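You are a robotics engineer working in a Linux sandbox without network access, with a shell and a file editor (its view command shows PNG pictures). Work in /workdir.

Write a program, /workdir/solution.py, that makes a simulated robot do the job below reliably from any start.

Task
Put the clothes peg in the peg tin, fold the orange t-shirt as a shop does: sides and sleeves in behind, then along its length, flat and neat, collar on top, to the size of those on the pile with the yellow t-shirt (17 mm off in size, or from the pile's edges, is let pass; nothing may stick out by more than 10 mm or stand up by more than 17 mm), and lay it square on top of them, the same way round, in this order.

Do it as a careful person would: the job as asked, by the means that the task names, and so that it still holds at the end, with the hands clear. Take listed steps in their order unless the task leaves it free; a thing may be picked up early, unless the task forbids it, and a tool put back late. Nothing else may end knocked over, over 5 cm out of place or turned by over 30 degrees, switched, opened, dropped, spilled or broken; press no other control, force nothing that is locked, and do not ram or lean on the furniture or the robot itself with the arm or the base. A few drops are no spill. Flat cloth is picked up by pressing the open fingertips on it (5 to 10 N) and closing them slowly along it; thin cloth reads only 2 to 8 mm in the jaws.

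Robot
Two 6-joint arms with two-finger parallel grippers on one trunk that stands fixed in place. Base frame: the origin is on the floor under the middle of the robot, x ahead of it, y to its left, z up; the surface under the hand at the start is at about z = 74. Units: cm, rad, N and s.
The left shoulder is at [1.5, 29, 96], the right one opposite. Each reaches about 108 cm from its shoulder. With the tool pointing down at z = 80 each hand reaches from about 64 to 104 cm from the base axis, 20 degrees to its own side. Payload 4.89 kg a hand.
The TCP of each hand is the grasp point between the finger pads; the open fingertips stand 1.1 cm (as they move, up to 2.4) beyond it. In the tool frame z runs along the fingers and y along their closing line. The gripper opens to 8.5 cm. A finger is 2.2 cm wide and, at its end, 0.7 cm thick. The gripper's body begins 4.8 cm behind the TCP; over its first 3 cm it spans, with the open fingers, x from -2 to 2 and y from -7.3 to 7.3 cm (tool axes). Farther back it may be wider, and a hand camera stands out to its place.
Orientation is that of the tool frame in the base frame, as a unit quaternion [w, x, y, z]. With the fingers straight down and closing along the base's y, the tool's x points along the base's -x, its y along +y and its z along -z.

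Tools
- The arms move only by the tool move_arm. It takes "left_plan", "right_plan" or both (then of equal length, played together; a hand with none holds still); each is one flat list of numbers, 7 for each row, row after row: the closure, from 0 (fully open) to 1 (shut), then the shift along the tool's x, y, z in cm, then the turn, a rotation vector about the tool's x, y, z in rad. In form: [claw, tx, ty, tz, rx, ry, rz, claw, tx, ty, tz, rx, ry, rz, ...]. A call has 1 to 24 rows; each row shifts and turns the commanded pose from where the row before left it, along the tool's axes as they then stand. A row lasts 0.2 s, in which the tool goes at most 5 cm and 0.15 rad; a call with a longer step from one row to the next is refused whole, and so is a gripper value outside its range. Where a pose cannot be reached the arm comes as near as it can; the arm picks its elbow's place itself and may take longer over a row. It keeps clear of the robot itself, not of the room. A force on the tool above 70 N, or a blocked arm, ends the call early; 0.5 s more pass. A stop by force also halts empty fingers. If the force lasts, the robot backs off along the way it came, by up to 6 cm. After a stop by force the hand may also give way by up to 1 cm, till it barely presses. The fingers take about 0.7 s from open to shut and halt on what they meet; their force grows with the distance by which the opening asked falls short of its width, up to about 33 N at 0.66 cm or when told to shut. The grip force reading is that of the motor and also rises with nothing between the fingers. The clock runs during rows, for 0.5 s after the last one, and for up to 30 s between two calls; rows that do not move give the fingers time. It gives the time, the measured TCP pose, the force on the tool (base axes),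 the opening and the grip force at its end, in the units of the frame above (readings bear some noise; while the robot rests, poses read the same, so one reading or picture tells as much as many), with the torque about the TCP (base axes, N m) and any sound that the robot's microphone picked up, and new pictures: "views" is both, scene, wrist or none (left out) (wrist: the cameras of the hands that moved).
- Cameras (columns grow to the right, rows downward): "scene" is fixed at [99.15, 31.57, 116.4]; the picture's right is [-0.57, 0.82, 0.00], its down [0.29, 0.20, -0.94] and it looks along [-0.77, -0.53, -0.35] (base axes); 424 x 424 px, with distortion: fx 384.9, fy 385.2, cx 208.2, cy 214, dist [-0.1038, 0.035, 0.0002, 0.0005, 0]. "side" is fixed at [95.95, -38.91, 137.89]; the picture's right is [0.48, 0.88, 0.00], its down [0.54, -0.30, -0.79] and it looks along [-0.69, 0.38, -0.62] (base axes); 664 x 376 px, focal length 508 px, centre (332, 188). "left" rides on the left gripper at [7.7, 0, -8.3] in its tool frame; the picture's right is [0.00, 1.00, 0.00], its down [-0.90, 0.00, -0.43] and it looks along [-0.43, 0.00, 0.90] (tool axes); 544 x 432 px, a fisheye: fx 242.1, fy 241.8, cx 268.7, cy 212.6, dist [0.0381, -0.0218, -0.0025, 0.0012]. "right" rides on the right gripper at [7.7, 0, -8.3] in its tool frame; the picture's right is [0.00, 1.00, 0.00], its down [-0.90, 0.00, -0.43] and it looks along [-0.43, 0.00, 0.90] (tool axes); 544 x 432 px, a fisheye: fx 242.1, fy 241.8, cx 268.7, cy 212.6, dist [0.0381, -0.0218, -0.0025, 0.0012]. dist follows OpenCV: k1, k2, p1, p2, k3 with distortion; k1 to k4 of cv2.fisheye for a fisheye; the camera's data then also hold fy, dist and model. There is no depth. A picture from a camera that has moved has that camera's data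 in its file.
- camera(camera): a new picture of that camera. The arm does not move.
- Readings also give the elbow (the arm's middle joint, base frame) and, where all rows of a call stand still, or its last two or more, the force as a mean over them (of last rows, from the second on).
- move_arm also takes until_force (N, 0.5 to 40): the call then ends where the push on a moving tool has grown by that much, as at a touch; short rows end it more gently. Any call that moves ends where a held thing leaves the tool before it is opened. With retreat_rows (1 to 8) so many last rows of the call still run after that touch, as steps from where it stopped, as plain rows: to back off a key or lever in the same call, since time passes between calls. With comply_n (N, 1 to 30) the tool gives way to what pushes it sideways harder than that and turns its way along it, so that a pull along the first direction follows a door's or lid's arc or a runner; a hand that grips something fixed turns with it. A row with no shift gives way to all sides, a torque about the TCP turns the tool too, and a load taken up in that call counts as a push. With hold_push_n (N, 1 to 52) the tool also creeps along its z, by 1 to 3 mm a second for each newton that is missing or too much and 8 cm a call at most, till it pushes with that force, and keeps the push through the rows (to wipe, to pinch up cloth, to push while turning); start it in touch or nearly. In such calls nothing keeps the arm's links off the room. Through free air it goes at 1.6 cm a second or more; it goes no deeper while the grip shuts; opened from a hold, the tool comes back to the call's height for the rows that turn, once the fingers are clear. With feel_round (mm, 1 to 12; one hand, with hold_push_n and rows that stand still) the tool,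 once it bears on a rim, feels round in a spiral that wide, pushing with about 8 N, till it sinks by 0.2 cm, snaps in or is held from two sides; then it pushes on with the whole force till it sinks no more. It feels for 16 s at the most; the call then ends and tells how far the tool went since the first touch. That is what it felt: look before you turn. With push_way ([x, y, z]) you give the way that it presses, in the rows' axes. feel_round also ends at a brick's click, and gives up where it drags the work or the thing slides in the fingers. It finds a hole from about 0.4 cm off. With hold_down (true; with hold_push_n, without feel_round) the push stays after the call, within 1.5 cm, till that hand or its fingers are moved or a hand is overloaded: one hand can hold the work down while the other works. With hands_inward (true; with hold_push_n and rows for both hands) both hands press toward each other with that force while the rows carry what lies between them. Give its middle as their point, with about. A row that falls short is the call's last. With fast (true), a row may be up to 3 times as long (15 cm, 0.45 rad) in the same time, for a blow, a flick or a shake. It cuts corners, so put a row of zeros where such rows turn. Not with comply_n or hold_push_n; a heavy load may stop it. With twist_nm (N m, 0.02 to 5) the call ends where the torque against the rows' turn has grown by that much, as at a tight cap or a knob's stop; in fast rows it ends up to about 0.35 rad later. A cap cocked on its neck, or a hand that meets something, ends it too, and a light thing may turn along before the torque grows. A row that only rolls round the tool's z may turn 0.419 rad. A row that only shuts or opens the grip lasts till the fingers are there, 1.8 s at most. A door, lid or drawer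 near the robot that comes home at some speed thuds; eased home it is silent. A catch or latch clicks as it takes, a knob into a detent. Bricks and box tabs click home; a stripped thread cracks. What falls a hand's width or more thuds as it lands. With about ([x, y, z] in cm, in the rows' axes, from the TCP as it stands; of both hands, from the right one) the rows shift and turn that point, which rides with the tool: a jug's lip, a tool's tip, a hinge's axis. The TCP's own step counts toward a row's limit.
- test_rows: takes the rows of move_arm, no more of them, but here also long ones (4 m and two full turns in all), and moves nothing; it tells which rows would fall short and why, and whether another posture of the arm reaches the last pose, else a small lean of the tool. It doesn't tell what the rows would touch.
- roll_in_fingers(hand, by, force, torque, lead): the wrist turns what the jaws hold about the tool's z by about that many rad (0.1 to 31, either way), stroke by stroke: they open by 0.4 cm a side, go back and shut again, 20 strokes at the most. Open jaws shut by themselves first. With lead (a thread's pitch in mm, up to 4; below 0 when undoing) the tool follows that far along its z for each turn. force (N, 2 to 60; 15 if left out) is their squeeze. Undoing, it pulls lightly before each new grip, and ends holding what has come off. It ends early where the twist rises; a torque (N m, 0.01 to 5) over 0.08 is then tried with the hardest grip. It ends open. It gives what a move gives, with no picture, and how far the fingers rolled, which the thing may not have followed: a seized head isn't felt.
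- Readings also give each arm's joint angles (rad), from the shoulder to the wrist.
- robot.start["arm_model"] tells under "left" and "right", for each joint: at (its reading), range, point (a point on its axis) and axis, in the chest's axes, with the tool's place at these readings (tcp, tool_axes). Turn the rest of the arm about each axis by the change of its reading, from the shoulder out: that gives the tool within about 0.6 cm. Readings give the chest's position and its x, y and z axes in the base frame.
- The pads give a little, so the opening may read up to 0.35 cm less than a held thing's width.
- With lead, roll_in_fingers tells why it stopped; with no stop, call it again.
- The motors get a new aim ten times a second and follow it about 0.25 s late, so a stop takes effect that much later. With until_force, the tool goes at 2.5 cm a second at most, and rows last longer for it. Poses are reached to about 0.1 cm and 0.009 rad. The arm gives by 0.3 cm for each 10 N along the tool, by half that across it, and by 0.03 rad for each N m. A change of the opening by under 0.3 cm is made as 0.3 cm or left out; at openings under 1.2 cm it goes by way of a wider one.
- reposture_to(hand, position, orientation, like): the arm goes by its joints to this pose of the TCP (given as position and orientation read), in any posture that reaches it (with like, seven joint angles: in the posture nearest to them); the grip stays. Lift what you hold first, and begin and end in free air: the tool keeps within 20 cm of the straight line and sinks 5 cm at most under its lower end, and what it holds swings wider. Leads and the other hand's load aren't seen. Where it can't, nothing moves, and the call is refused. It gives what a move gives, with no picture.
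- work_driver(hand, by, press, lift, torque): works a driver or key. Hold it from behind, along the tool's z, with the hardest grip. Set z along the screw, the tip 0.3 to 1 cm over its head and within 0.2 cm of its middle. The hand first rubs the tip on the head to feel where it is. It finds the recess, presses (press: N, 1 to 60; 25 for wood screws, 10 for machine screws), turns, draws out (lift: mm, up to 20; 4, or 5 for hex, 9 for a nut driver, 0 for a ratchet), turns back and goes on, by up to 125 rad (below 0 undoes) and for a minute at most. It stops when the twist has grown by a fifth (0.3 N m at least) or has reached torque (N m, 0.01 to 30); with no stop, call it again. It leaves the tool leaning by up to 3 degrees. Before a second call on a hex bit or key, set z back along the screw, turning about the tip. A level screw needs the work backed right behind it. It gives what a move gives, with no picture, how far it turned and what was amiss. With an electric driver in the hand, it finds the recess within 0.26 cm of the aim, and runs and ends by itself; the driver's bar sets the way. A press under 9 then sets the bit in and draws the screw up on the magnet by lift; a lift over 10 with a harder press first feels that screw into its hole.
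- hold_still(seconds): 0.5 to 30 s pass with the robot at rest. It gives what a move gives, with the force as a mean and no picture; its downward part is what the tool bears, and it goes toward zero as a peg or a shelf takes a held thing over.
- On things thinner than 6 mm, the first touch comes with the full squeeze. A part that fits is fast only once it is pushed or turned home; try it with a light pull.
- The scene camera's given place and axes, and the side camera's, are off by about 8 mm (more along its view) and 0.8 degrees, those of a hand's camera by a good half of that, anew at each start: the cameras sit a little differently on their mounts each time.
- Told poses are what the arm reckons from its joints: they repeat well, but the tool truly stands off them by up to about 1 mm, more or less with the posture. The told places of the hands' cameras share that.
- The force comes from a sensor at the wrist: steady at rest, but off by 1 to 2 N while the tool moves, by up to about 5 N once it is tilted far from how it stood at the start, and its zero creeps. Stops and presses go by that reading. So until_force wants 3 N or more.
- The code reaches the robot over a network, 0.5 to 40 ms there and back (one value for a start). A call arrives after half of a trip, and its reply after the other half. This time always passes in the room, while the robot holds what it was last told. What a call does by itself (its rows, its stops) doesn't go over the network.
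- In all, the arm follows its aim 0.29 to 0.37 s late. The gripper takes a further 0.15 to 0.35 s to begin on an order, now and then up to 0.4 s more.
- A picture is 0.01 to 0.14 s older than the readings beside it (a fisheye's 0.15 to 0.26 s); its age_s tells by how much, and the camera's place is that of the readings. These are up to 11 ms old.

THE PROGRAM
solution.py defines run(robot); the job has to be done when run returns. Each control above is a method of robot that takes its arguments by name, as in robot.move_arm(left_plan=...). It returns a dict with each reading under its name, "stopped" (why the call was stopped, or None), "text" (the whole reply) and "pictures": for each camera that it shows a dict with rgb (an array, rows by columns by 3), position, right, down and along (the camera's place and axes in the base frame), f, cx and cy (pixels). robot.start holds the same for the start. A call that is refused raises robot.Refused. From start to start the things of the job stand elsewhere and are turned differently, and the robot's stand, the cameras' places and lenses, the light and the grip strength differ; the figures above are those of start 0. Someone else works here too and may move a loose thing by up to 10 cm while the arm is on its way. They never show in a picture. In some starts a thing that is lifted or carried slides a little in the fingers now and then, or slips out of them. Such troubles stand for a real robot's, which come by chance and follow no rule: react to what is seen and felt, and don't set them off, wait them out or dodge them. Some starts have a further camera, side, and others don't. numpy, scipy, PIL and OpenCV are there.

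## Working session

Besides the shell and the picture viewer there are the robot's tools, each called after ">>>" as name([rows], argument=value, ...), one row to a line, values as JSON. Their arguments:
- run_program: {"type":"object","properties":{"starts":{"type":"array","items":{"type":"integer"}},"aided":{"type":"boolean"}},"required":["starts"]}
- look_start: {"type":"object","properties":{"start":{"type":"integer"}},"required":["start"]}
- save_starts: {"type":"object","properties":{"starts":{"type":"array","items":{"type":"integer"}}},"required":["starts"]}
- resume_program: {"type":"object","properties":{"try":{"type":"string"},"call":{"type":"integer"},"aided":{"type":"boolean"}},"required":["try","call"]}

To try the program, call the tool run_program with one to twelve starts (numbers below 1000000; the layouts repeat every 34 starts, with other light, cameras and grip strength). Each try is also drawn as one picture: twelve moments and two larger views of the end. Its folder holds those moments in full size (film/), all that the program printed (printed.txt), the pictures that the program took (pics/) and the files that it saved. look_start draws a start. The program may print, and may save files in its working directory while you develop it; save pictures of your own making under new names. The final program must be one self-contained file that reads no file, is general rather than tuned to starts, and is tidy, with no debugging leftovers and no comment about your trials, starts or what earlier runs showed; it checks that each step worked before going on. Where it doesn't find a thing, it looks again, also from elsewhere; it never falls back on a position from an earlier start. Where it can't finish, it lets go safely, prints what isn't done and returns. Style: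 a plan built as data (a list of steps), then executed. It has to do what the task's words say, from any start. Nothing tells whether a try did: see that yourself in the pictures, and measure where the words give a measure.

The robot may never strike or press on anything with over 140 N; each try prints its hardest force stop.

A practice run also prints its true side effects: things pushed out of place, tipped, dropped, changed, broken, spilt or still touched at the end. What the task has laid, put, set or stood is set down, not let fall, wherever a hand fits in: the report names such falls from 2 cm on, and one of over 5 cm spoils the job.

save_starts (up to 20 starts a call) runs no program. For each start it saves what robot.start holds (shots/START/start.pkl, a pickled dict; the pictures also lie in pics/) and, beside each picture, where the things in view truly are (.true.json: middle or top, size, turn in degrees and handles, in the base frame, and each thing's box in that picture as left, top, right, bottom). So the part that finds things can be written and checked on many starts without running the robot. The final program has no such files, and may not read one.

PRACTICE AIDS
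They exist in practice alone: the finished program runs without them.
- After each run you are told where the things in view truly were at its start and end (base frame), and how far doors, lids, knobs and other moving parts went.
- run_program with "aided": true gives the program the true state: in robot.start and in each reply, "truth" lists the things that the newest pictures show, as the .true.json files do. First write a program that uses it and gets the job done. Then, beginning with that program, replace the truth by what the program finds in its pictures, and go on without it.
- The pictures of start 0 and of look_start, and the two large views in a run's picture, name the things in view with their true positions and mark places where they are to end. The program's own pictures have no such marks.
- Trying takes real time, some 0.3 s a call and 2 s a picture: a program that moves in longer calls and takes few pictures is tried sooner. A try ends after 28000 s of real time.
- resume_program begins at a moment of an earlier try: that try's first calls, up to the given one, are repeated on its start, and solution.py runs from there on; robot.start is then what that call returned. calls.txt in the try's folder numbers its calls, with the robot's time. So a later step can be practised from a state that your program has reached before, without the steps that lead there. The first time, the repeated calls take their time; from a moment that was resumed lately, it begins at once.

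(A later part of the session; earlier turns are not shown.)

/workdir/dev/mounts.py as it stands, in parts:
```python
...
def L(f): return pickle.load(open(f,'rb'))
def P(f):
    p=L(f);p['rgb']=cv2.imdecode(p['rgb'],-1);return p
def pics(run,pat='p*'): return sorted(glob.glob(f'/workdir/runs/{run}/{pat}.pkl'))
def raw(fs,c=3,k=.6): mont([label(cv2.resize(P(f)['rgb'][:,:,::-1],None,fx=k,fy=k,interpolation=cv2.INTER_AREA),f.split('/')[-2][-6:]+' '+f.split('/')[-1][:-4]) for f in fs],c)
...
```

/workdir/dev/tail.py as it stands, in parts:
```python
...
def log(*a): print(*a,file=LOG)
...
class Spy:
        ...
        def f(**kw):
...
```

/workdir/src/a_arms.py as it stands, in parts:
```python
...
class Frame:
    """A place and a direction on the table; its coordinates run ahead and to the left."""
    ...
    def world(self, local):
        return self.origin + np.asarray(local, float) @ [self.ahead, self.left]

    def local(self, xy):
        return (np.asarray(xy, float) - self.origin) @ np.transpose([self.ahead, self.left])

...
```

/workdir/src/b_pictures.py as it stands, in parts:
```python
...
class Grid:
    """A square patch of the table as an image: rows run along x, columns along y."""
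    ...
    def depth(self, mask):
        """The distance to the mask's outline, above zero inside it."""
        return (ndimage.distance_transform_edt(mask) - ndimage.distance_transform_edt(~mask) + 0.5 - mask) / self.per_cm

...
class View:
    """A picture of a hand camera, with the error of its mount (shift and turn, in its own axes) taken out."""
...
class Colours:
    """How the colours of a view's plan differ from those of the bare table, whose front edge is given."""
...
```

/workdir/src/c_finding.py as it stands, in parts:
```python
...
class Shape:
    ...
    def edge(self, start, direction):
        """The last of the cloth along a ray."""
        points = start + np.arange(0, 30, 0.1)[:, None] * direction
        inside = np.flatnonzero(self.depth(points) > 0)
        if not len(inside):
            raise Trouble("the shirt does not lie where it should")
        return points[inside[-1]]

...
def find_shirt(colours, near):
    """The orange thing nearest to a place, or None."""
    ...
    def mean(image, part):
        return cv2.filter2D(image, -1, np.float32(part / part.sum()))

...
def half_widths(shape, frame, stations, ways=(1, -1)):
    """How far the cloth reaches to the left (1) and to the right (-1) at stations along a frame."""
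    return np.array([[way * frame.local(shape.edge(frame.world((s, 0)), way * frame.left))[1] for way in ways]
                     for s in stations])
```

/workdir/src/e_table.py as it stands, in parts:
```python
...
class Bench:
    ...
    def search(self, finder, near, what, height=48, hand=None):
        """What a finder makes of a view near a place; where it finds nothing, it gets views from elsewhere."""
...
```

View /workdir/dev/m.jpg

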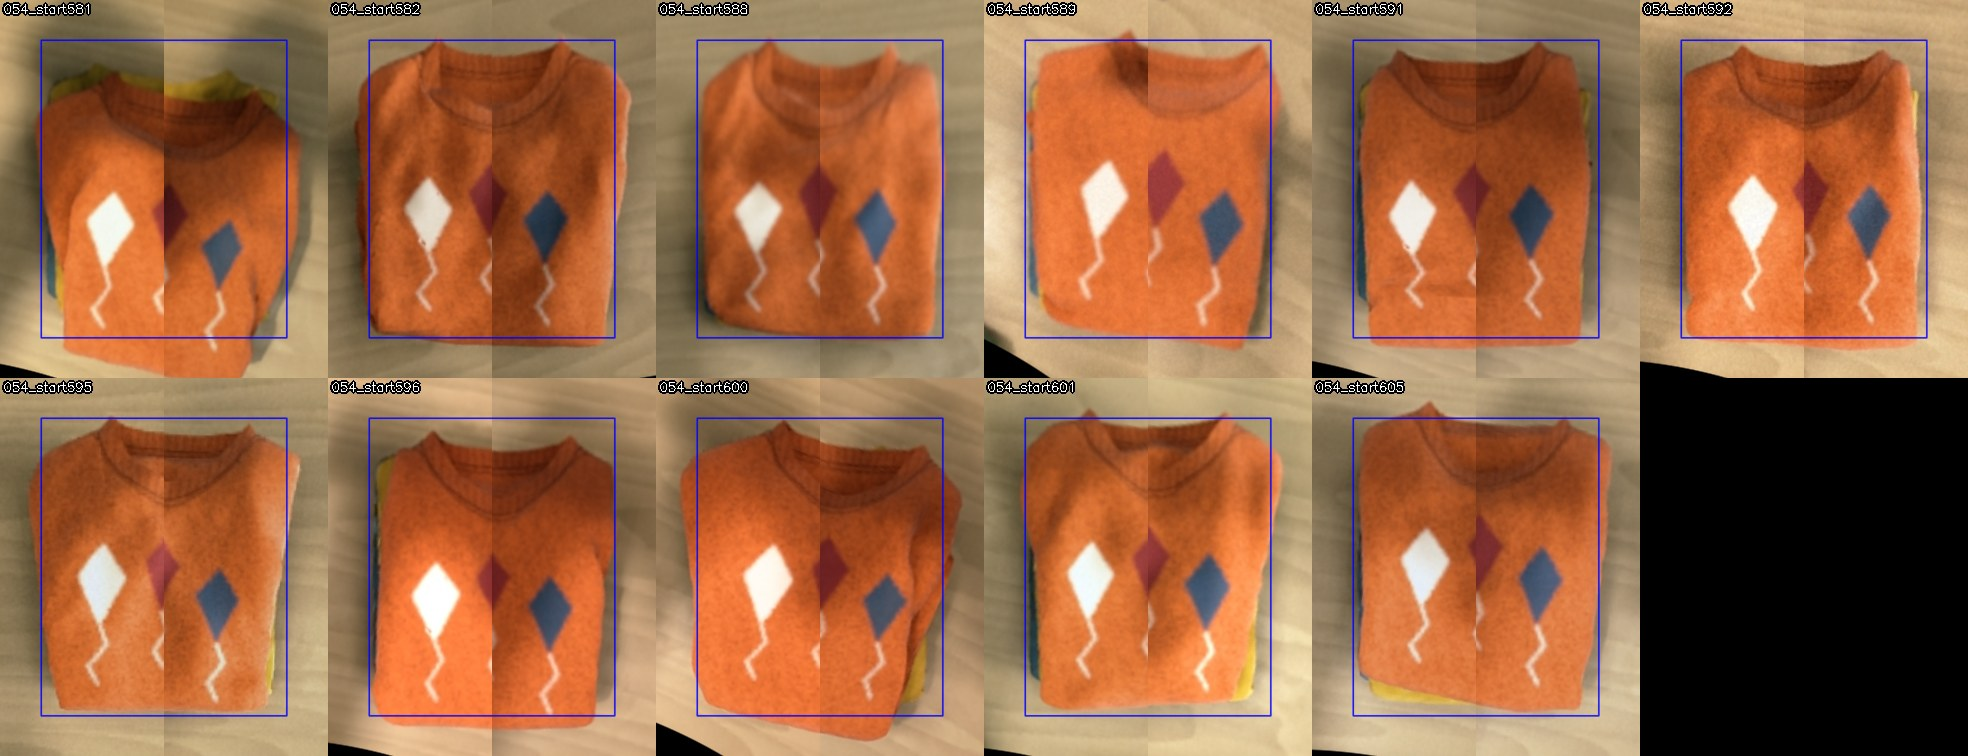

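```bash
cd /workdir && sed -n '/== 7/,$p' runs/054_start581/log.txt | cut -c1-230 | head -40; echo; sed -n '/== 3/,$p' runs/054_start585/log.txt | cut -c1-230 | grep -v "easiest\|half_widths" | head -70; cat dev/big.py
```

```text
== 7 fold the shirt along its length
[125] 244.8s fold_length
   see_shirt -> S([60.1, -30.4],645)
   straightened -> F([38.9, -32.3],5.0)
   half_widths -> [[7.5, 6.9]]
  [125] 244.8s pinch {l:B([79.1, -23.8],out5) r:B([80.1, -33.7],out5)} 3.20 0.30
     easiest_axes -> {l:yaw-77,lean28 r:yaw95,lean0}
       l:z74.6 w0.4 r:z74.5 w0.36 T[[81.2,-28.4,76.1],[81.6,-30.4,76.0],[52.1,-26.7,75.8],[53.4,-35.2,75.9]] n[39.7,-32.4,74.2] top77.6 o0.44
  [131] 259.6s let_go {l:[-2.49, -0.22] r:[-2.49, -0.22]}
       l:z82.8 w2.6 r:z82.8 w2.65 T[[38.3,-32.0,74.5],[38.8,-34.8,74.3],[50.4,-27.0,75.4],[52.7,-35.4,75.7]] n[39.3,-32.7,74.2] top80.1 o0.23
 pic p24__r
 see_shirt -> S([48.4, -31.6],333)
 straightened -> F([40.7, -32.8],7.3)
 has_pile_size -> True
== 8 bring the pile within reach
[136] 268.4s draw_pile_near
   pic p25_draw_pile_n_r
   find_pile -> P(F([66.9, 0.2],15.4),[21.5, 17.7, 77.9])
   shortfall -> [-0.0, -0.0]
 shortfall -> [-0.0, -0.0]
== 9 lay the shirt on the pile
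[138] 271.0s lay_on_pile
   pic p26_lay_on_pile_r
   see_shirt -> S([48.4, -31.6],335)
   straightened -> F([40.7, -32.8],7.7)
  [140] 273.7s pinch {l:B([54.8, -24.4],out5) r:B([55.9, -37.3],out5)} 5.00 0.40
     easiest_axes -> {l:yaw-85,lean0 r:yaw95,lean0}
TXT 143 stopped in row 8 (left hand): the force on the tool changed [-0.1, 0.0, 3.4][-0.1, -0.5, -0.2][57.28, -24.34, 77.67][58.46, -37.18, 77.48]
       l:z75.5 w0.76 r:z74.8 w0.4 T[[38.2,-32.0,74.4],[38.7,-35.0,74.3],[50.0,-27.3,75.2],[52.4,-35.5,75.1]] n[39.2,-32.8,74.2] top79.3 o0.22
   pic p27_lay_on_pile_l
   find_pile -> P(F([67.2, -0.0],15.7),[21.5, 17.7, 77.9])
   pic p28_lay_on_pile_l
   pic p29_lay_on_pile_r
LANDED [9.2, 9.0] ends [13.9, 12.1]
  [157] 301.4s let_go {l:[-3.37, -0.93] r:[-3.37, -0.93]}
       l:z85.9 w2.6 r:z86.1 w2.6 T[[69.6,5.5,78.7],[68.8,-3.6,78.4],[64.8,2.9,80.4],[68.5,-1.6,80.0]] n[74.8,0.7,78.3] top82.8 o0.27
 pic p30__l
 see_shirt -> S([64.4, -0.9],361,UP)
 on_pile_within -> True
== 10 have the shirt lie flat and square

== 3 fold the right side in
[83] 161.4s fold_side
   see_shirt -> S([62.9, -34.3],1416)
  [83] 161.4s fold_over [84.9, -40.81] [0.31, -0.95] -7.44 -0.30 1.10
    [84] 163.2s pinch {r:B([84.9, -40.8],out-72)} 2.80
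         l:z103.9 w2.6 r:z74.3 w0.2 T[[78.1,-11.9,75.0],[87.3,-39.9,74.9],[59.9,-59.3,74.1],[44.9,-25.8,75.7]] n[42.8,-40.6,74.2] top76.3 o0.93
  [90] 174.8s let_go {r:[-0.46, 1.43]}
       l:z103.9 w2.6 r:z82.1 w2.6 T[[77.9,-11.5,75.0],[83.3,-27.2,75.7],[64.1,-55.4,74.1],[45.0,-25.8,75.8]] n[43.2,-40.8,74.7] top76.7 o0.8
 pic p18__r
 see_shirt -> S([61.7, -32.3],1194)
 folded_in -> True
== 4 fold the left side in
[94] 180.0s fold_side
   see_shirt -> S([61.7, -32.3],1213)
  [94] 180.0s fold_over [76.62, -14.27] [-0.31, 0.95] 7.44 -0.30 1.10
    [95] 181.2s pinch {r:B([76.6, -14.3],out108)} 2.80
         l:z103.9 w2.6 r:z74.2 w0.33 T[[78.8,-13.5,75.3],[83.2,-27.0,75.7],[64.1,-55.5,74.1],[45.1,-25.7,75.7]] n[43.2,-40.7,74.7] top76.7 o0.8
  [101] 195.1s let_go {r:[0.46, -1.43]}
       l:z103.9 w2.6 r:z82.1 w2.64 T[[83.4,-27.1,75.7],[83.3,-28.3,75.5],[64.0,-55.5,74.1],[48.1,-25.4,75.7]] n[43.7,-39.8,75.0] top77.5 o0.66
 pic p19__r
 see_shirt -> S([61.4, -34.8],974)
 folded_in -> True
== 5 fold the left sleeve in
[105] 200.3s fold_sleeve
   see_shirt -> S([61.5, -34.8],990)
  [105] 200.3s fold_over [52.11, -22.57] [0.07, 1.0] 8.24 1.40 1.20
    [106] 201.4s pinch {r:B([52.1, -22.6],out86)} 2.80
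TXT 109 stopped in row 8 (right hand): the force on the tool changed[0.0, 0.1, 0.2][0.3, -0.4, 2.6][51.82, 15.96, 106.29][52.26, -21.22, 76.76]
         l:z103.9 w2.6 r:z74.4 w0.33 T[[83.4,-27.1,75.8],[83.3,-28.3,75.4],[64.0,-55.5,74.1],[48.7,-25.7,75.9]] n[43.6,-39.8,74.9] top77.0 o0.66
   pic p20_fold_sleeve_r
  [114] 213.8s let_go {r:[0.46, -1.43]}
       l:z103.9 w2.6 r:z82.1 w2.6 T[[82.8,-27.4,76.3],[83.3,-28.3,75.5],[64.1,-55.5,74.1],[51.4,-34.3,74.5]] n[43.4,-40.8,74.3] top77.2 o0.59
 pic p21__r
 see_shirt -> S([62.7, -36.2],868)
 folded_in -> True
== 6 fold the right sleeve in
[118] 218.7s fold_sleeve
   see_shirt -> S([62.8, -36.2],882)
  [118] 218.7s fold_over [63.6, -54.33] [0.59, -0.81] -7.69 1.40 1.90
    [119] 219.9s pinch {r:B([63.6, -54.3],out-54)} 2.80
         l:z103.9 w2.6 r:z74.2 w0.2 T[[82.8,-27.4,76.3],[83.3,-28.3,75.5],[63.2,-54.9,74.1],[51.4,-34.3,74.5]] n[43.6,-41.0,74.6] top77.2 o0.59
   pic p22_fold_sleeve_r
  [125] 231.5s let_go {r:[-0.46, 1.43]}
       l:z103.9 w2.6 r:z82.9 w2.55 T[[82.8,-27.4,76.3],[83.0,-27.8,75.2],[54.1,-31.7,75.9],[51.4,-34.3,74.5]] n[43.5,-40.8,74.2] top77.8 o0.47
 pic p23__r
 see_shirt -> S([63.5, -33.1],682)
 folded_in -> True
== 7 fold the shirt along its length
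[129] 236.8s fold_length
   see_shirt -> S([63.5, -33.1],679)
   straightened -> F([42.7, -39.8],17.8)
  [129] 236.8s pinch {l:B([79.7, -22.1],out18) r:B([83.7, -32.5],out18)} 3.20 0.30
       l:z74.6 w0.24 r:z74.5 w0.35 T[[83.0,-27.3,75.7],[83.4,-28.2,75.4],[54.4,-31.6,75.9],[51.6,-34.2,74.5]] n[43.8,-40.7,74.2] top77.8 o0.47
  [134] 251.7s let_go {l:[-2.38, -0.76] r:[-2.38, -0.76]}
       l:z82.7 w2.55 r:z82.6 w2.64 T[[41.6,-39.2,75.6],[42.7,-44.4,77.6],[53.5,-31.9,75.8],[51.3,-34.3,74.5]] n[43.7,-40.9,74.2] top83.7 o0.25
 pic p24__r
 see_shirt -> S([51.8, -37.4],383)
 straightened -> F([44.2, -39.9],19.5)
 has_pile_size -> False
[139] 260.1s set_down
  [139] 260.1s let_go {l:(0 0)} 4.20
       l:z110.9 w4.25 r:z113.2 w8.51 T[[41.5,-39.5,74.6],[44.5,-48.6,74.2],[53.5,-31.8,75.8],[51.3,-34.3,74.5]] n[43.7,-41.0,74.2] top78.5 o0.27
  [142] 263.8s let_go {r:(0 0)} 4.20
       l:z103.8 w4.25 r:z120.2 w4.2 T[[41.5,-39.5,74.6],[44.5,-48.6,74.2],[53.5,-31.8,75.8],[51.3,-34.3,74.5]] n[43.7,-41.0,74.2] top78.5 o0.27
[145] 269.2s put_pile_back
   pile_is_home -> True
 pile_is_home -> True
1798462838.9604359
# big.py COLS RUN:idx,idx ... : axis-aligned plan views with a 2 cm scale and guide lines
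exec(open('/workdir/dev/mounts.py').read())
def big(f,k=7):
    p=P(f);v=View(p,p['mount']);T=p['truth'];o=T.get('orange t-shirt');on=p.get("pile") and norm(p["shirt"]-p["pile"][1][1])<8
    G=Grid((0,0),25,k);xy=G.places.copy()
    if on: F=Frame(*p["pile"][1][1:]);z=79.4;G.places=F.world(xy*0.7)
    else: F=Frame(*(p['axis'] or next(a for a in (L(g)['axis'] for g in pics(f.split('/')[-2])) if a))).moved(20);z=74.9;G.places=F.world(xy)
    im=v.plan(G,z)[0].copy()
    if on: draw(im,G,np.array([(1,1),(1,-1),(-1,-1),(-1,1)])*(11.45,9.45)/0.7,(0,0,255))
    else:
        for y in(-9,0,9): draw(im,G,[(-24,y),(24,y)],(0,0,255),False)
        draw(im,G,[(-20,-12),(-20,12)],(0,0,255),False)
    w=int(5*k);return label(up(im[:,w:-w]),f.split('/')[-2].split('start')[1]+' '+f.split('/')[-1][1:-4][:24])
if __name__=='__main__':
    out=[]
    for a in sys.argv[2:]:
        run,ix=a.split(':');fs=pics(run)
        out+=[big(fs[int(i)-1] if int(i)>0 else fs[int(i)]) for i in ix.split(',')]
    mont(out,int(sys.argv[1]))
```

```bash
cd /workdir && python3 dev/big.py 8 054_start585:17,18,19,21,23,24 054_start581:23,24,30,-1 054_start600:23,24 054_start582:23,24 054_start595:23,24; sed -n '/== 10/,$p' runs/054_start581/log.txt | cut -c1-200 | head -30; cp dev/m.jpg dev/m1.jpg; python3 - <<'E'
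exec(open('/workdir/dev/mounts.py').read())
raw(pics('054_start581','p2[789]*')+pics('054_start600','p*lay_on*')[1:6],4,.7)
E
```

```text
== 10 have the shirt lie flat and square
[162] 311.6s pat_flat
  [162] 311.6s relief
     pic p31_pat_flat-relief_l
     pic p32_pat_flat-relief_l
TXT 169 stopped in row 14 (left hand): the force on the tool changed[-0.1, 0.3, 3.1][0.2, -0.6, -0.1][67.8, -7.42, 81.42][56.89, -35.8, 106.43]
TXT 173 stopped in row 14 (left hand): the force on the tool changed[-0.4, 0.1, 3.2][0.4, -0.6, -0.2][56.36, -5.94, 81.71][56.89, -35.8, 106.43]
TXT 177 stopped in row 14 (left hand): the force on the tool changed[-0.2, -0.3, 3.0][0.3, -0.7, -0.2][62.29, 3.8, 82.05][56.9, -35.8, 106.43]
TXT 181 stopped in row 14 (left hand): the force on the tool changed[0.0, -0.3, 2.7][0.4, 0.1, -0.1][62.12, -4.29, 81.66][56.88, -35.8, 106.43]
  [182] 347.8s relief
     pic p33_pat_flat-relief_l
     pic p34_pat_flat-relief_l
TXT 189 stopped in row 10 (left hand): the force on the tool changed[-0.5, 0.6, 2.7][-0.2, -0.2, 0.1][67.97, -7.51, 81.49][56.85, -35.8, 106.43]
TXT 193 stopped in row 10 (left hand): the force on the tool changed[0.2, -0.1, 3.9][0.4, 0.3, -0.2][57.05, 3.73, 81.94][56.85, -35.8, 106.43]
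TXT 197 stopped in row 10 (left hand): the force on the tool changed[-0.3, 0.1, 3.7][0.4, -0.6, -0.6][64.2, 4.81, 81.95][56.84, -35.8, 106.43]
 pic p35__r
 see_shirt -> S([64.2, -0.8],375,UP)
 on_pile_within -> False
[200] 376.2s set_down
  [200] 376.2s let_go {l:(0 0)} 4.20
       l:z111.0 w4.24 r:z113.4 w8.53 T[[69.7,5.7,78.5],[69.0,-3.6,78.3],[64.9,3.0,79.7],[68.5,-1.8,79.9]] n[74.7,0.8,78.3] top81.9 o0.27
  [203] 382.2s let_go {r:(0 0)} 4.20
       l:z103.9 w4.24 r:z120.4 w4.24 T[[69.7,5.7,78.5],[69.0,-3.6,78.3],[64.9,3.0,79.7],[68.5,-1.8,79.9]] n[74.7,0.8,78.3] top81.9 o0.27
[206] 390.1s put_pile_back
   pile_is_home -> True
 pile_is_home -> True
   pic p36_end_l
   half_widths -> [[8.1, 8.7], [8.4, 10.2], [9.2, 10.4], [9.7, 10.3], [6.9, 7.1]]
MEASURE x -15.1..8.6 y -10.5..9.7 size 23.7x20.2 | L [8.1, 8.4, 9.2, 9.7, 6.9] R [8.7, 10.2, 10.4, 10.3, 7.1] back [-12.9, -14.4, -14.6] front [8.6, 7.3]
  [208] 392.6s relief
```

View /workdir/dev/m1.jpg

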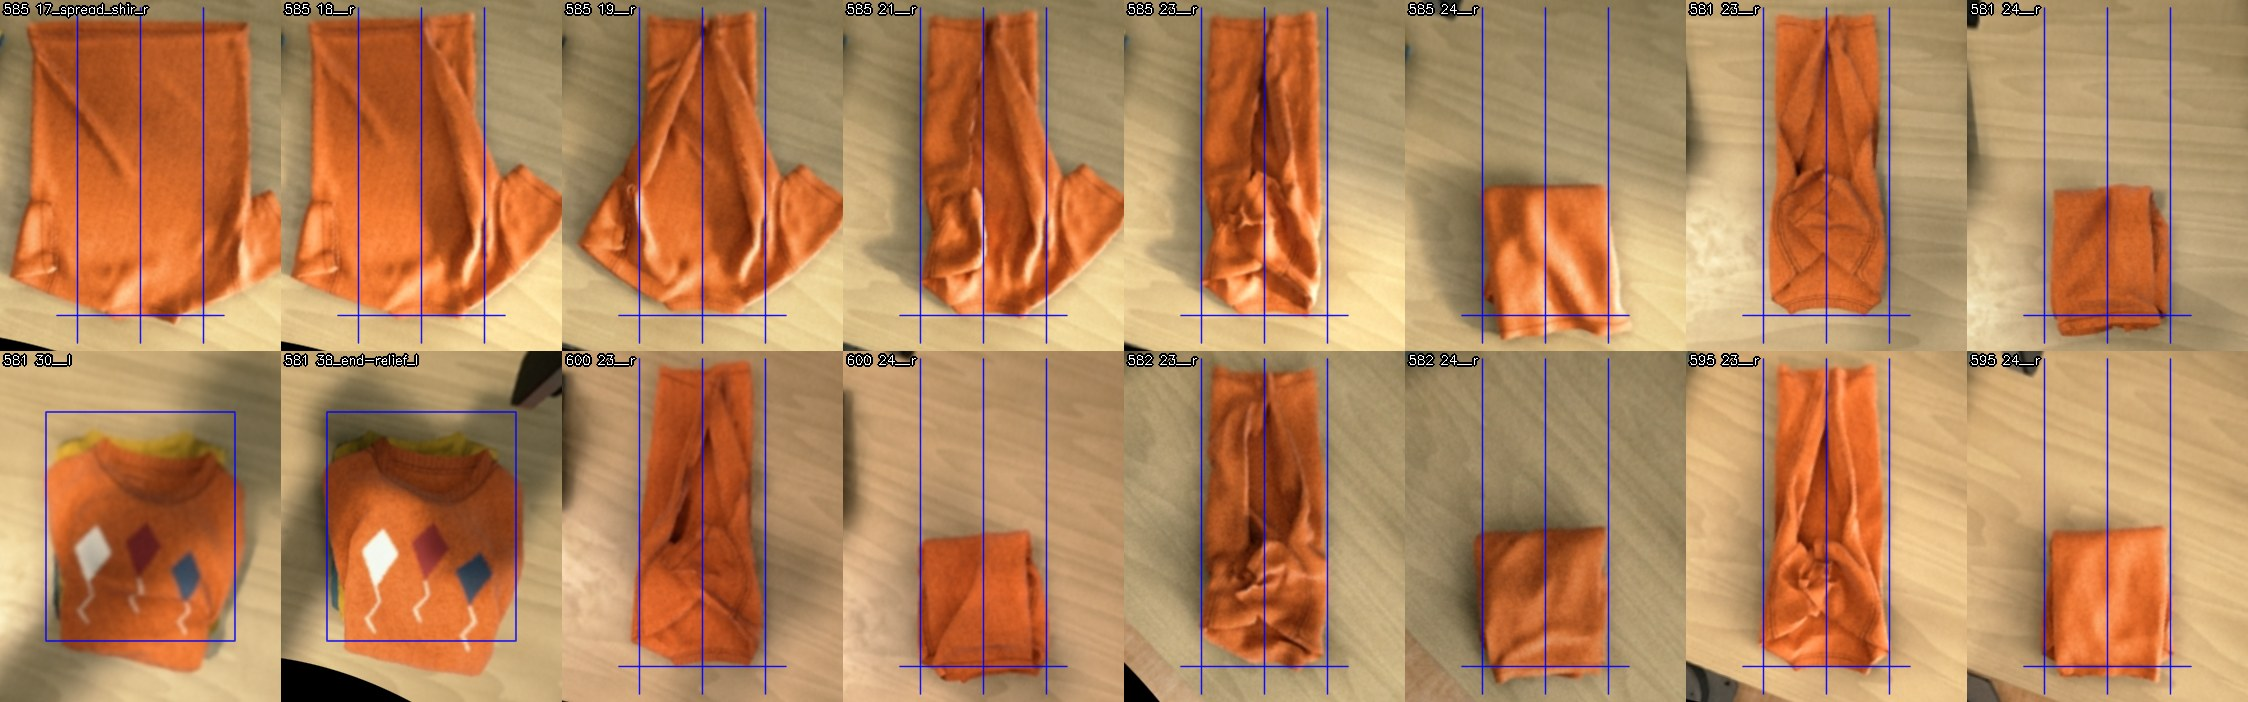

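View /workdir/dev/m.jpg

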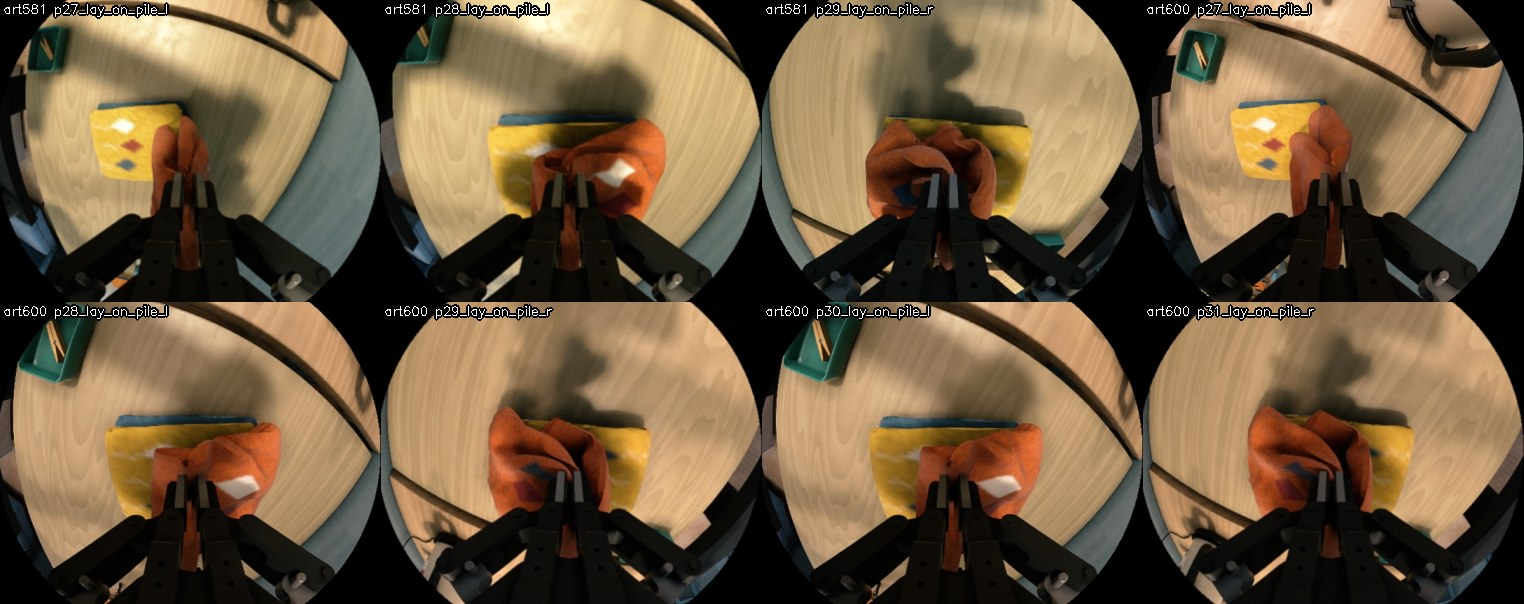

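```bash
cd /workdir && cat > dev/pull.py <<'E'
exec(open('/workdir/dev/mounts.py').read());import re
R=[]
def shape(f,c,z,r=30):
    q=P(f);return find_shirt(Colours(View(q,q['mount'],q['reading'][('left' if f[-5]=='l' else 'right')+'_gripper_width']),Frame(*q['edge']),Grid(c,r,6),z),c),q
for d in sum((sorted(glob.glob(f'/workdir/runs/{a}_*')) for a in sys.argv[1:]),[]):
    run=d.split('/')[-1];s=open(d+'/log.txt').read();fs=pics(run);ix=[i for i,f in enumerate(fs) if 'fold_sleeve' in f]
    if len(ix)!=2 or ix[1]!=ix[0]+2: continue
    row=f'{run[:3]} {run[9:]}'
    for way,i in zip((1,-1),ix):
        q=L(fs[i]);A=Frame(*q['axis']);half=q['pile'][2]/2;hand='left' if fs[i][-5]=='l' else 'right'
        sh,q=shape(fs[i],A.world((8,4*way)),75.6,16);l=A.local(sh.outline)*(1,way);seen=l[l[:,0]<11,1].max()
        tip=A.local(np.array(q['reading'][hand+'_position'][:2]))*(1,way)
        pull=min(1.5*(seen-(half-0.3)),1.4,tip[1]+half-2.4)
        sh,_=shape(fs[i-1],A.world((20,0)),74.4);l=A.local(sh.outline)*(1,way);reach=l[:,1].max()
        out=[]
        for j in(i+1,ix[1]+1):
            sh,_=shape(fs[j],A.world((20,0)),75);l=A.local(sh.outline)*(1,way);m=l[l[:,0]<12];out.append(m[m[:,1].argmax()])
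        H=half_widths(sh,A,[4,8,12,16,21,26,40],[way])[:,0]
        row+=f' | reach {reach:.1f} tip {tip[0]:.1f},{tip[1]:.1f} seen {seen:.1f} pull {max(pull,0):.1f} after {out[0][1]:.1f}@{out[0][0]:.0f} H {H.round(1)}'
        R.append([way,reach,*tip,seen,max(pull,0)*(pull>.3),out[0][1],out[1][1],*H])
    print(row)
pickle.dump(np.array(R),open('/tmp/pull.pkl','wb'))
E
python3 dev/pull.py 052 053 054
```

```text
052 511 | reach 21.5 tip 14.0,-2.1 seen 9.6 pull 0.0 after 8.6@12 H [7.6 7.8 8.5 8.9 9.3 9.2 8.3] | reach 20.3 tip 13.8,-3.1 seen 7.9 pull 0.0 after 8.0@2 H [7.7 7.7 7.9 7.8 7.7 7.6 7.2]
052 518 | reach 22.9 tip 13.6,-3.5 seen 11.8 pull 1.4 after 6.9@9 H [6.  7.1 7.  7.3 7.7 8.  7.8] | reach 21.8 tip 12.9,-3.2 seen 9.3 pull 0.0 after 8.3@12 H [8.1 7.9 8.4 8.8 8.6 8.3 7.5]
052 519 | reach 18.4 tip 13.8,2.7 seen 10.9 pull 0.7 after 9.1@5 H [8.7 9.5 9.1 8.9 8.9 8.3 7.1] | reach 21.0 tip 12.7,-3.8 seen 11.4 pull 1.3 after 8.4@10 H [7.7 7.9 8.4 8.5 8.5 8.4 7.5]
052 525 | reach 22.0 tip 13.6,-3.2 seen 21.6 pull 1.4 after 8.4@3 H [8.4 8.5 8.2 8.2 8.3 8.3 7.4] | reach 21.7 tip 13.8,-4.7 seen 9.5 pull 0.0 after 8.1@9 H [8.  8.  7.6 7.9 7.9 7.8 7.4]
052 526 | reach 19.7 tip 11.6,-0.0 seen 8.7 pull 0.0 after 9.5@4 H [9.8 9.6 9.4 8.9 8.5 8.4 7.7] | reach 22.0 tip 14.3,-4.7 seen 7.1 pull 0.0 after 7.9@12 H [6.9 7.2 7.9 8.  8.3 8.5 7.8]
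052 527 | reach 17.9 tip 14.0,2.7 seen 10.3 pull 0.0 after 8.9@4 H [9.1 8.9 9.  8.6 8.3 8.4 7.6] | reach 20.8 tip 14.2,-3.6 seen 9.5 pull 0.0 after 8.2@11 H [7.9 8.1 8.  7.3 7.4 7.4 7.5]
052 529 | reach 18.7 tip 12.3,2.0 seen 11.9 pull 1.4 after 9.0@5 H [9.2 9.3 8.9 8.4 7.5 7.8 7.8] | reach 22.7 tip 12.3,-5.4 seen 10.1 pull 0.0 after 8.3@12 H [7.6 7.9 8.2 8.7 8.8 8.6 7.2]
052 531 | reach 19.3 tip 13.1,0.3 seen 6.7 pull 0.0 after 10.1@5 H [10.  15.7  9.2  9.5  9.4  9.1  8.9] | reach 15.9 tip 14.7,3.0 seen 7.5 pull 0.0 after 8.9@6 H [7.2 7.  6.  7.4 6.2 6.1 7.6]
052 535 | reach 21.6 tip 14.4,-3.5 seen 8.7 pull 0.0 after 8.5@7 H [8.6 9.2 9.2 8.7 8.2 8.1 7.5] | reach 21.0 tip 14.6,-4.2 seen 8.5 pull 0.0 after 7.8@6 H [7.8 7.5 7.6 7.3 7.9 7.8 6.9]
052 538 | reach 19.1 tip 12.0,0.7 seen 10.4 pull 0.0 after 8.5@9 H [8.3 8.7 8.3 8.6 8.8 8.8 8.2] | reach 20.1 tip 14.2,-2.8 seen 8.8 pull 0.0 after 8.4@5 H [8.3 8.2 7.6 7.5 7.7 7.6 6.9]
052 539 | reach 19.0 tip 12.2,1.0 seen 10.1 pull 0.0 after 9.1@4 H [9.8 9.7 9.4 9.  8.3 8.1 7.1] | reach 21.3 tip 13.6,-4.4 seen 9.9 pull 0.0 after 8.4@11 H [8.  8.2 8.4 8.7 8.6 8.2 7.5]
052 542 | reach 21.7 tip 14.2,-2.9 seen 9.4 pull 0.0 after 8.3@6 H [8.2 8.4 8.1 8.1 7.9 7.8 7.4] | reach 21.4 tip 13.5,-4.7 seen 8.6 pull 0.0 after 8.6@12 H [7.6 8.  8.6 8.9 8.7 8.2 7. ]
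053 544 | reach 21.7 tip 14.5,-4.0 seen 8.0 pull 0.0 after 8.1@12 H [7.6 7.9 7.9 7.9 7.6 7.5 7.1] | reach 21.8 tip 14.1,-4.5 seen 8.5 pull 0.0 after 7.9@9 H [7.3 7.8 7.6 8.1 7.3 7.3 7.6]
053 546 | reach 17.0 tip 12.1,3.6 seen 9.6 pull 0.0 after 9.6@4 H [9.4 8.3 7.3 7.6 8.1 8.  7.4] | reach 21.4 tip 13.8,-4.5 seen 7.5 pull 0.0 after 8.3@12 H [6.4 7.4 8.2 8.4 8.5 8.1 7. ]
053 550 | reach 18.3 tip 12.9,1.7 seen 10.1 pull 0.0 after 8.9@3 H [9.1 8.6 8.5 8.7 9.  8.8 8. ] | reach 21.8 tip 13.5,-4.7 seen 9.7 pull 0.0 after 8.5@7 H [8.  8.4 8.  8.3 8.3 8.1 7.5]
053 559 | reach 22.0 tip 14.3,-3.8 seen 16.3 pull 1.4 after 8.0@4 H [8.2 8.5 8.6 8.  7.6 7.1 6.5] | reach 21.1 tip 13.7,-4.5 seen 9.7 pull 0.0 after 8.3@12 H [7.3 7.9 8.2 8.6 8.5 8.5 8.1]
053 561 | reach 19.1 tip 14.0,0.7 seen 11.7 pull 1.4 after 8.5@5 H [8.8 8.6 8.6 8.2 7.9 6.9 6.9] | reach 20.9 tip 13.5,-3.9 seen 9.3 pull 0.0 after 8.2@9 H [7.7 7.9 8.1 8.1 8.4 8.3 8.2]
053 563 | reach 19.9 tip 13.0,-0.4 seen 11.0 pull 0.8 after 9.4@7 H [8.  9.1 8.5 8.4 8.4 8.2 7.3] | reach 21.5 tip 13.6,-4.6 seen 8.0 pull 0.0 after 7.8@11 H [6.6 7.3 7.7 8.1 8.  7.9 7.6]
053 565 | reach 17.9 tip 14.3,1.6 seen 9.3 pull 0.0 after 8.5@11 H [7.7 8.5 8.5 8.3 8.3 8.3 7.4] | reach 21.6 tip 13.8,-4.8 seen 8.5 pull 0.0 after 8.3@12 H [8.1 8.2 8.2 8.7 8.9 8.2 6.7]
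053 568 | reach 22.7 tip 14.1,-3.8 seen 8.4 pull 0.0 after 8.1@10 H [7.4 7.9 7.9 7.5 8.1 8.1 7.8] | reach 20.6 tip 14.3,-2.6 seen 8.7 pull 0.0 after 9.1@4 H [9.1 9.1 8.7 8.  8.  8.  8.1]
053 569 | reach 19.2 tip 11.7,0.7 seen 9.3 pull 0.0 after 9.0@4 H [9.2 8.7 8.4 8.  8.  8.1 7.6] | reach 20.4 tip 14.2,-1.9 seen 9.3 pull 0.0 after 8.5@8 H [8.2 8.4 8.5 8.8 9.2 9.1 8.1]
054 581 | reach 22.0 tip 14.3,-3.5 seen 8.0 pull 0.0 after 7.8@4 H [8.2 8.3 8.3 7.8 7.1 7.  7.3] | reach 21.7 tip 14.0,-4.8 seen 7.9 pull 0.0 after 8.5@9 H [8.  8.5 8.2 7.8 7.2 7.3 7.2]
054 582 | reach 17.9 tip 14.5,3.0 seen 11.2 pull 1.0 after 9.2@6 H [8.3 8.9 8.1 8.4 8.5 8.1 7.7] | reach 21.2 tip 12.5,-3.7 seen 8.4 pull 0.0 after 9.2@12 H [8.3 8.8 9.2 8.6 8.4 8.7 7.5]
054 585 | reach 17.9 tip 12.8,2.7 seen 10.6 pull 0.1 after 9.0@5 H [8.5 8.5 7.4 8.3 8.8 8.6 7.9] | reach 21.9 tip 13.9,-4.6 seen 8.1 pull 0.0 after 8.2@11 H [6.2 7.5 7.  8.  8.  7.9 7.6]
054 588 | reach 19.2 tip 12.5,1.4 seen 10.3 pull 0.0 after 8.7@10 H [8.2 8.5 8.6 8.5 8.5 8.5 7.5] | reach 20.7 tip 13.2,-2.2 seen 8.2 pull 0.0 after 8.3@8 H [8.  8.3 8.2 8.5 8.6 8.6 7.6]
054 589 | reach 21.8 tip 13.7,-3.1 seen 9.3 pull 0.0 after 8.3@8 H [8.9 9.3 9.4 8.7 8.5 8.5 7.8] | reach 21.3 tip 13.5,-4.4 seen 9.4 pull 0.0 after 8.1@10 H [7.8 7.8 7.8 8.4 8.1 7.6 7.2]
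054 591 | reach 21.6 tip 14.0,-2.4 seen 9.2 pull 0.0 after 7.6@4 H [7.7 7.6 7.5 7.8 8.  8.  7.7] | reach 21.3 tip 13.4,-4.3 seen 8.0 pull 0.0 after 7.9@11 H [7.2 7.8 7.9 8.  8.3 8.2 7.6]
054 592 | reach 21.7 tip 14.0,-3.2 seen 8.5 pull 0.0 after 9.1@10 H [8.2 8.8 9.  9.  8.9 8.7 7.9] | reach 21.2 tip 13.7,-4.1 seen 8.5 pull 0.0 after 7.9@9 H [7.2 7.8 7.7 7.8 8.1 7.9 7.5]
054 595 | reach 18.1 tip 12.2,1.8 seen 9.8 pull 0.0 after 9.2@3 H [9.7 9.2 8.5 7.8 7.4 7.3 7.1] | reach 19.5 tip 14.3,-1.2 seen 9.8 pull 0.0 after 9.1@3 H [8.5 8.1 7.8 8.  8.2 8.  7. ]
054 596 | reach 19.3 tip 14.2,-0.9 seen 8.7 pull 0.0 after 9.3@12 H [8.5 8.9 9.2 9.  8.7 7.8 6.6] | reach 20.9 tip 13.8,-2.9 seen 8.5 pull 0.0 after 8.0@4 H [8.  7.7 7.5 7.6 7.8 7.6 7.5]
054 600 | reach 17.3 tip 13.8,2.5 seen 10.3 pull 0.0 after 9.8@5 H [10.2 10.   9.7  9.   8.8  8.   6.5] | reach 21.4 tip 14.3,-4.1 seen 9.6 pull 0.0 after 8.5@7 H [8.2 8.5 8.  7.3 6.9 7.  7.3]
054 601 | reach 21.8 tip 13.4,-3.8 seen 11.0 pull 0.7 after 7.3@8 H [7.2 7.8 7.4 7.7 7.9 7.9 7.1] | reach 21.0 tip 13.9,-2.6 seen 9.5 pull 0.0 after 8.1@8 H [7.8 8.1 7.9 7.9 8.  7.6 7.6]
054 605 | reach 19.7 tip 13.5,0.8 seen 10.0 pull 0.0 after 9.2@4 H [9.1 8.8 8.5 8.5 8.6 8.3 8.1] | reach 20.4 tip 13.5,-2.8 seen 8.8 pull 0.0 after 9.0@10 H [8.7 8.8 8.9 8.4 8.4 7.8 7.2]
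```

```bash
cd /workdir && cat > dev/bk.py <<'E'
exec(open('/workdir/dev/mounts.py').read());import re
for d in sum((sorted(glob.glob(f'/workdir/runs/{a}_*')) for a in sys.argv[1:]),[]):
    run=d.split('/')[-1];s=open(d+'/log.txt').read()
    if 'MEASURE' not in s: continue
    part=s.split('== 9')[1]
    g=re.search(r'l:z(\S+) w(\S+) r:z(\S+) w(\S+) T',part).groups()
    m=re.search(r'MEASURE x (\S+)\.\.(\S+) .*back (\[.*?\])',s).groups()
    f=re.search(r'pic (p\d+_lay_on_pile_r)',part)[1];q=P(f'{d}/{f}.pkl');A=Frame(*q['axis'])
    sh=find_shirt(Colours(View(q,q['mount']),Frame(*q['edge']),Grid(A.world((10,0)),22,6),75.1),A.world((10,0)))
    folds=[A.local(sh.edge(A.world((10,a)),A.ahead))[0] for a in(6.5,5,0,-5,-6.5)] if (sh.depth(A.world([(10,6.5),(10,-6.5)]))>0).all() else [np.nan]*5
    fold=np.mean(folds[1:4]);l=A.local(sh.outline)
    try: H=half_widths(sh,A,[fold-3.5,fold-1.5])
    except: H=np.zeros((2,2))
    print(run[:3],run[9:],g,'fold',np.round(folds,1),'min',l[:,0].min().round(1),'H',H.round(1).tolist(),'x',m)
E
python3 dev/bk.py 051 052 053 054
```

```text
051 304 ('74.9', '0.74', '74.8', '0.66') fold [20.3 20.3 20.  20.  20. ] min -1.6 H [[9.3, 8.5], [8.9, 8.8]] x ('-11.3', '12.4', '[-10.2, -11.1, -10.9]')
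051 322 ('75.1', '0.76', '75.1', '0.71') fold [18.8 18.9 18.9 18.9 18.9] min -2.3 H [[8.8, 9.5], [8.9, 9.5]] x ('-11.1', '11.4', '[-11.0, -11.0, -10.3]')
051 332 ('74.8', '0.7', '75.0', '0.66') fold [20.8 20.6 20.3 19.8 19.7] min -1.3 H [[7.8, 8.1], [7.7, 8.0]] x ('-11.5', '11.9', '[-11.2, -11.5, -10.7]')
051 340 ('75.1', '0.72', '74.9', '0.8') fold [19.3 19.4 19.4 19.9 20. ] min -1.9 H [[8.9, 8.3], [8.7, 8.3]] x ('-12.6', '10.2', '[-12.4, -12.4, -12.1]')
051 455 ('75.1', '0.75', '74.9', '0.81') fold [19.9 19.7 19.9 19.3 19.1] min -2.0 H [[8.4, 8.4], [8.2, 8.4]] x ('-12.4', '10.9', '[-12.1, -12.2, -11.7]')
051 457 ('74.9', '0.76', '74.9', '0.68') fold [20.2 20.3 20.5 20.6 20.7] min -2.0 H [[7.2, 8.7], [7.5, 7.7]] x ('-10.8', '11.9', '[-9.9, -10.7, -10.4]')
051 459 ('75.2', '0.44', '75.0', '0.72') fold [19.2 19.2 19.6 19.8 19.8] min -2.0 H [[8.3, 8.1], [8.1, 8.3]] x ('-11.5', '12.2', '[-11.1, -11.5, -11.5]')
051 464 ('74.7', '0.64', '74.9', '0.72') fold [19.9 19.8 19.3 19.1 19.1] min -2.0 H [[7.6, 8.7], [7.4, 8.7]] x ('-10.8', '11.8', '[-10.6, -10.5, -10.4]')
051 467 ('75.3', '0.75', '74.9', '0.85') fold [19.  19.  19.  19.1 19. ] min -2.5 H [[7.7, 8.4], [7.8, 8.4]] x ('-11.0', '11.6', '[-10.8, -10.5, -10.4]')
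052 511 ('75.1', '0.64', '74.9', '0.76') fold [19.  19.1 19.5 19.9 20. ] min -1.7 H [[9.9, 7.7], [9.7, 7.6]] x ('-11.0', '12.3', '[-9.9, -10.5, -11.0]')
052 518 ('74.9', '0.83', '75.1', '0.81') fold [19.  18.8 18.8 18.7 18.5] min -2.2 H [[8.9, 8.2], [8.8, 8.5]] x ('-11.2', '11.1', '[-11.1, -11.0, -10.6]')
052 519 ('75.1', '0.81', '74.9', '0.81') fold [19.2 19.2 19.2 19.1 18.9] min -2.2 H [[9.4, 9.3], [9.5, 9.6]] x ('-10.6', '11.4', '[-10.5, -10.5, -10.4]')
052 525 ('74.9', '0.68', '74.9', '0.68') fold [19.6 19.6 19.5 19.3 19.2] min -1.9 H [[8.7, 8.4], [8.8, 8.6]] x ('-10.9', '12.4', '[-10.2, -10.8, -10.6]')
052 526 ('75.2', '0.72', '74.9', '0.88') fold [18.4 18.4 18.8 19.3 19.4] min -2.3 H [[9.4, 8.9], [9.3, 8.9]] x ('-11.8', '11.6', '[-10.6, -11.5, -11.7]')
052 527 ('75.0', '0.89', '74.9', '0.69') fold [18.5 18.6 18.7 18.7 18.8] min -2.3 H [[8.7, 8.1], [8.5, 8.2]] x ('-11.4', '11.6', '[-11.1, -11.3, -10.2]')
052 529 ('75.4', '0.48', '74.8', '0.84') fold [18.4 18.6 19.  19.9 20.1] min -2.1 H [[9.8, 7.8], [9.4, 7.9]] x ('-11.0', '12.5', '[-9.8, -10.5, -10.9]')
052 535 ('75.5', '0.67', '75.3', '0.96') fold [18.5 18.5 18.6 18.9 19.1] min -3.0 H [[8.4, 8.1], [8.2, 8.3]] x ('-11.1', '11.7', '[-9.7, -10.4, -11.1]')
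052 538 ('74.9', '0.73', '75.1', '0.8') fold [19.6 19.6 19.9 20.  20.1] min -1.5 H [[8.7, 8.8], [8.8, 8.8]] x ('-11.0', '12.1', '[-10.7, -10.9, -10.5]')
052 539 ('75.1', '0.75', '74.9', '0.84') fold [20.1 20.1 20.3 20.2 20.2] min -1.5 H [[8.9, 9.4], [8.9, 9.5]] x ('-10.8', '12.4', '[-10.3, -10.5, -10.7]')
052 542 ('75.1', '0.68', '75.0', '0.68') fold [19.2 19.  18.7 18.9 18.8] min -2.2 H [[8.8, 8.4], [8.7, 8.6]] x ('-11.4', '10.7', '[-10.8, -11.1, -11.3]')
053 544 ('75.5', '0.81', '74.5', '0.41') fold [18.6 18.6 18.7 19.2 19. ] min -2.8 H [[8.6, 7.8], [8.6, 7.4]] x ('-13.2', '10.6', '[-12.1, -13.1, -10.0]')
053 546 ('75.1', '0.72', '74.8', '0.81') fold [19.8 19.8 20.  20.2 20.3] min -1.6 H [[8.2, 8.3], [8.6, 8.5]] x ('-11.3', '11.4', '[-10.7, -11.1, -11.0]')
053 550 ('74.9', '0.77', '74.9', '0.72') fold [20.1 20.1 20.3 20.4 20.4] min -1.4 H [[8.8, 8.9], [9.1, 8.9]] x ('-11.3', '11.1', '[-11.3, -11.0, -11.2]')
053 559 ('75.2', '0.91', '74.9', '0.72') fold [18.8 18.7 18.8 19.  19. ] min -2.8 H [[8.4, 8.5], [8.5, 8.5]] x ('-12.3', '10.4', '[-11.5, -12.1, -12.1]')
053 561 ('75.1', '0.63', '74.9', '0.85') fold [18.7 18.7 18.7 18.9 18.9] min -3.3 H [[8.6, 8.6], [8.9, 8.7]] x ('-12.2', '11.4', '[-10.8, -11.6, -12.2]')
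053 565 ('75.0', '0.72', '74.8', '0.88') fold [18.8 18.8 19.1 19.1 19.2] min -1.9 H [[9.4, 9.0], [9.3, 8.9]] x ('-11.5', '12.0', '[-10.2, -11.3, -11.1]')
053 568 ('75.1', '0.92', '75.3', '0.71') fold [20.1 19.8 19.3 18.6 18.6] min -2.1 H [[8.6, 7.5], [8.7, 7.7]] x ('-11.3', '10.9', '[-11.3, -11.0, -10.8]')
053 569 ('75.2', '0.72', '74.9', '0.68') fold [19.4 19.4 19.4 19.7 19.7] min -2.2 H [[9.2, 9.2], [9.2, 9.3]] x ('-12.3', '10.7', '[-12.2, -12.2, -11.6]')
054 581 ('75.5', '0.76', '74.8', '0.4') fold [18.  17.8 18.5 18.5 17. ] min -3.1 H [[7.8, 7.4], [7.6, 6.5]] x ('-15.1', '8.6', '[-12.9, -14.4, -14.6]')
054 582 ('75.1', '0.65', '75.0', '0.78') fold [19.2 19.3 19.6 19.7 19.9] min -2.4 H [[10.2, 8.5], [10.0, 8.7]] x ('-12.1', '11.5', '[-11.5, -12.1, -12.0]')
054 588 ('75.1', '0.79', '74.9', '0.77') fold [18.8 18.8 18.8 18.7 18.8] min -2.2 H [[8.7, 8.9], [8.7, 9.1]] x ('-11.8', '11.2', '[-10.6, -11.6, -11.7]')
054 589 ('75.3', '0.73', '75.0', '0.92') fold [18.7 18.7 18.8 19.3 19.6] min -2.3 H [[9.0, 8.4], [8.8, 8.3]] x ('-12.4', '12.0', '[-10.4, -11.5, -12.3]')
054 591 ('75.0', '0.75', '75.0', '0.72') fold [20.2 20.2 20.1 20.  20. ] min -1.8 H [[8.3, 8.6], [8.4, 8.7]] x ('-12.2', '11.2', '[-11.9, -12.2, -12.0]')
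054 592 ('75.2', '0.63', '75.2', '0.87') fold [19.  19.2 19.4 19.5 19.5] min -2.0 H [[9.1, 8.9], [9.3, 8.6]] x ('-12.4', '10.7', '[-11.8, -12.1, -12.2]')
054 595 ('75.3', '0.79', '75.0', '0.72') fold [19.4 19.3 19.5 19.7 19.9] min -2.1 H [[8.1, 8.4], [8.0, 8.6]] x ('-11.2', '11.3', '[-10.9, -10.9, -11.1]')
054 596 ('75.3', '0.81', '75.2', '0.84') fold [18.7 18.7 19.1 19.  19. ] min -2.8 H [[9.0, 8.3], [8.9, 8.4]] x ('-12.6', '10.1', '[-12.2, -12.5, -12.4]')
054 600 ('75.0', '0.73', '74.6', '0.39') fold [18.3 18.3 19.  19.3 19.2] min -2.4 H [[9.1, 7.0], [8.9, 6.9]] x ('-13.4', '11.0', '[-11.3, -12.7, -11.3]')
054 601 ('75.1', '0.68', '74.8', '0.64') fold [19.9 19.8 19.6 19.3 19.2] min -1.8 H [[8.3, 8.1], [8.2, 7.8]] x ('-11.0', '12.0', '[-10.9, -10.6, -10.2]')
054 605 ('75.1', '0.68', '75.1', '0.77') fold [18.8 19.  19.2 19.6 19.9] min -1.8 H [[9.4, 8.3], [8.9, 8.2]] x ('-11.2', '12.7', '[-9.1, -10.4, -10.9]')
```

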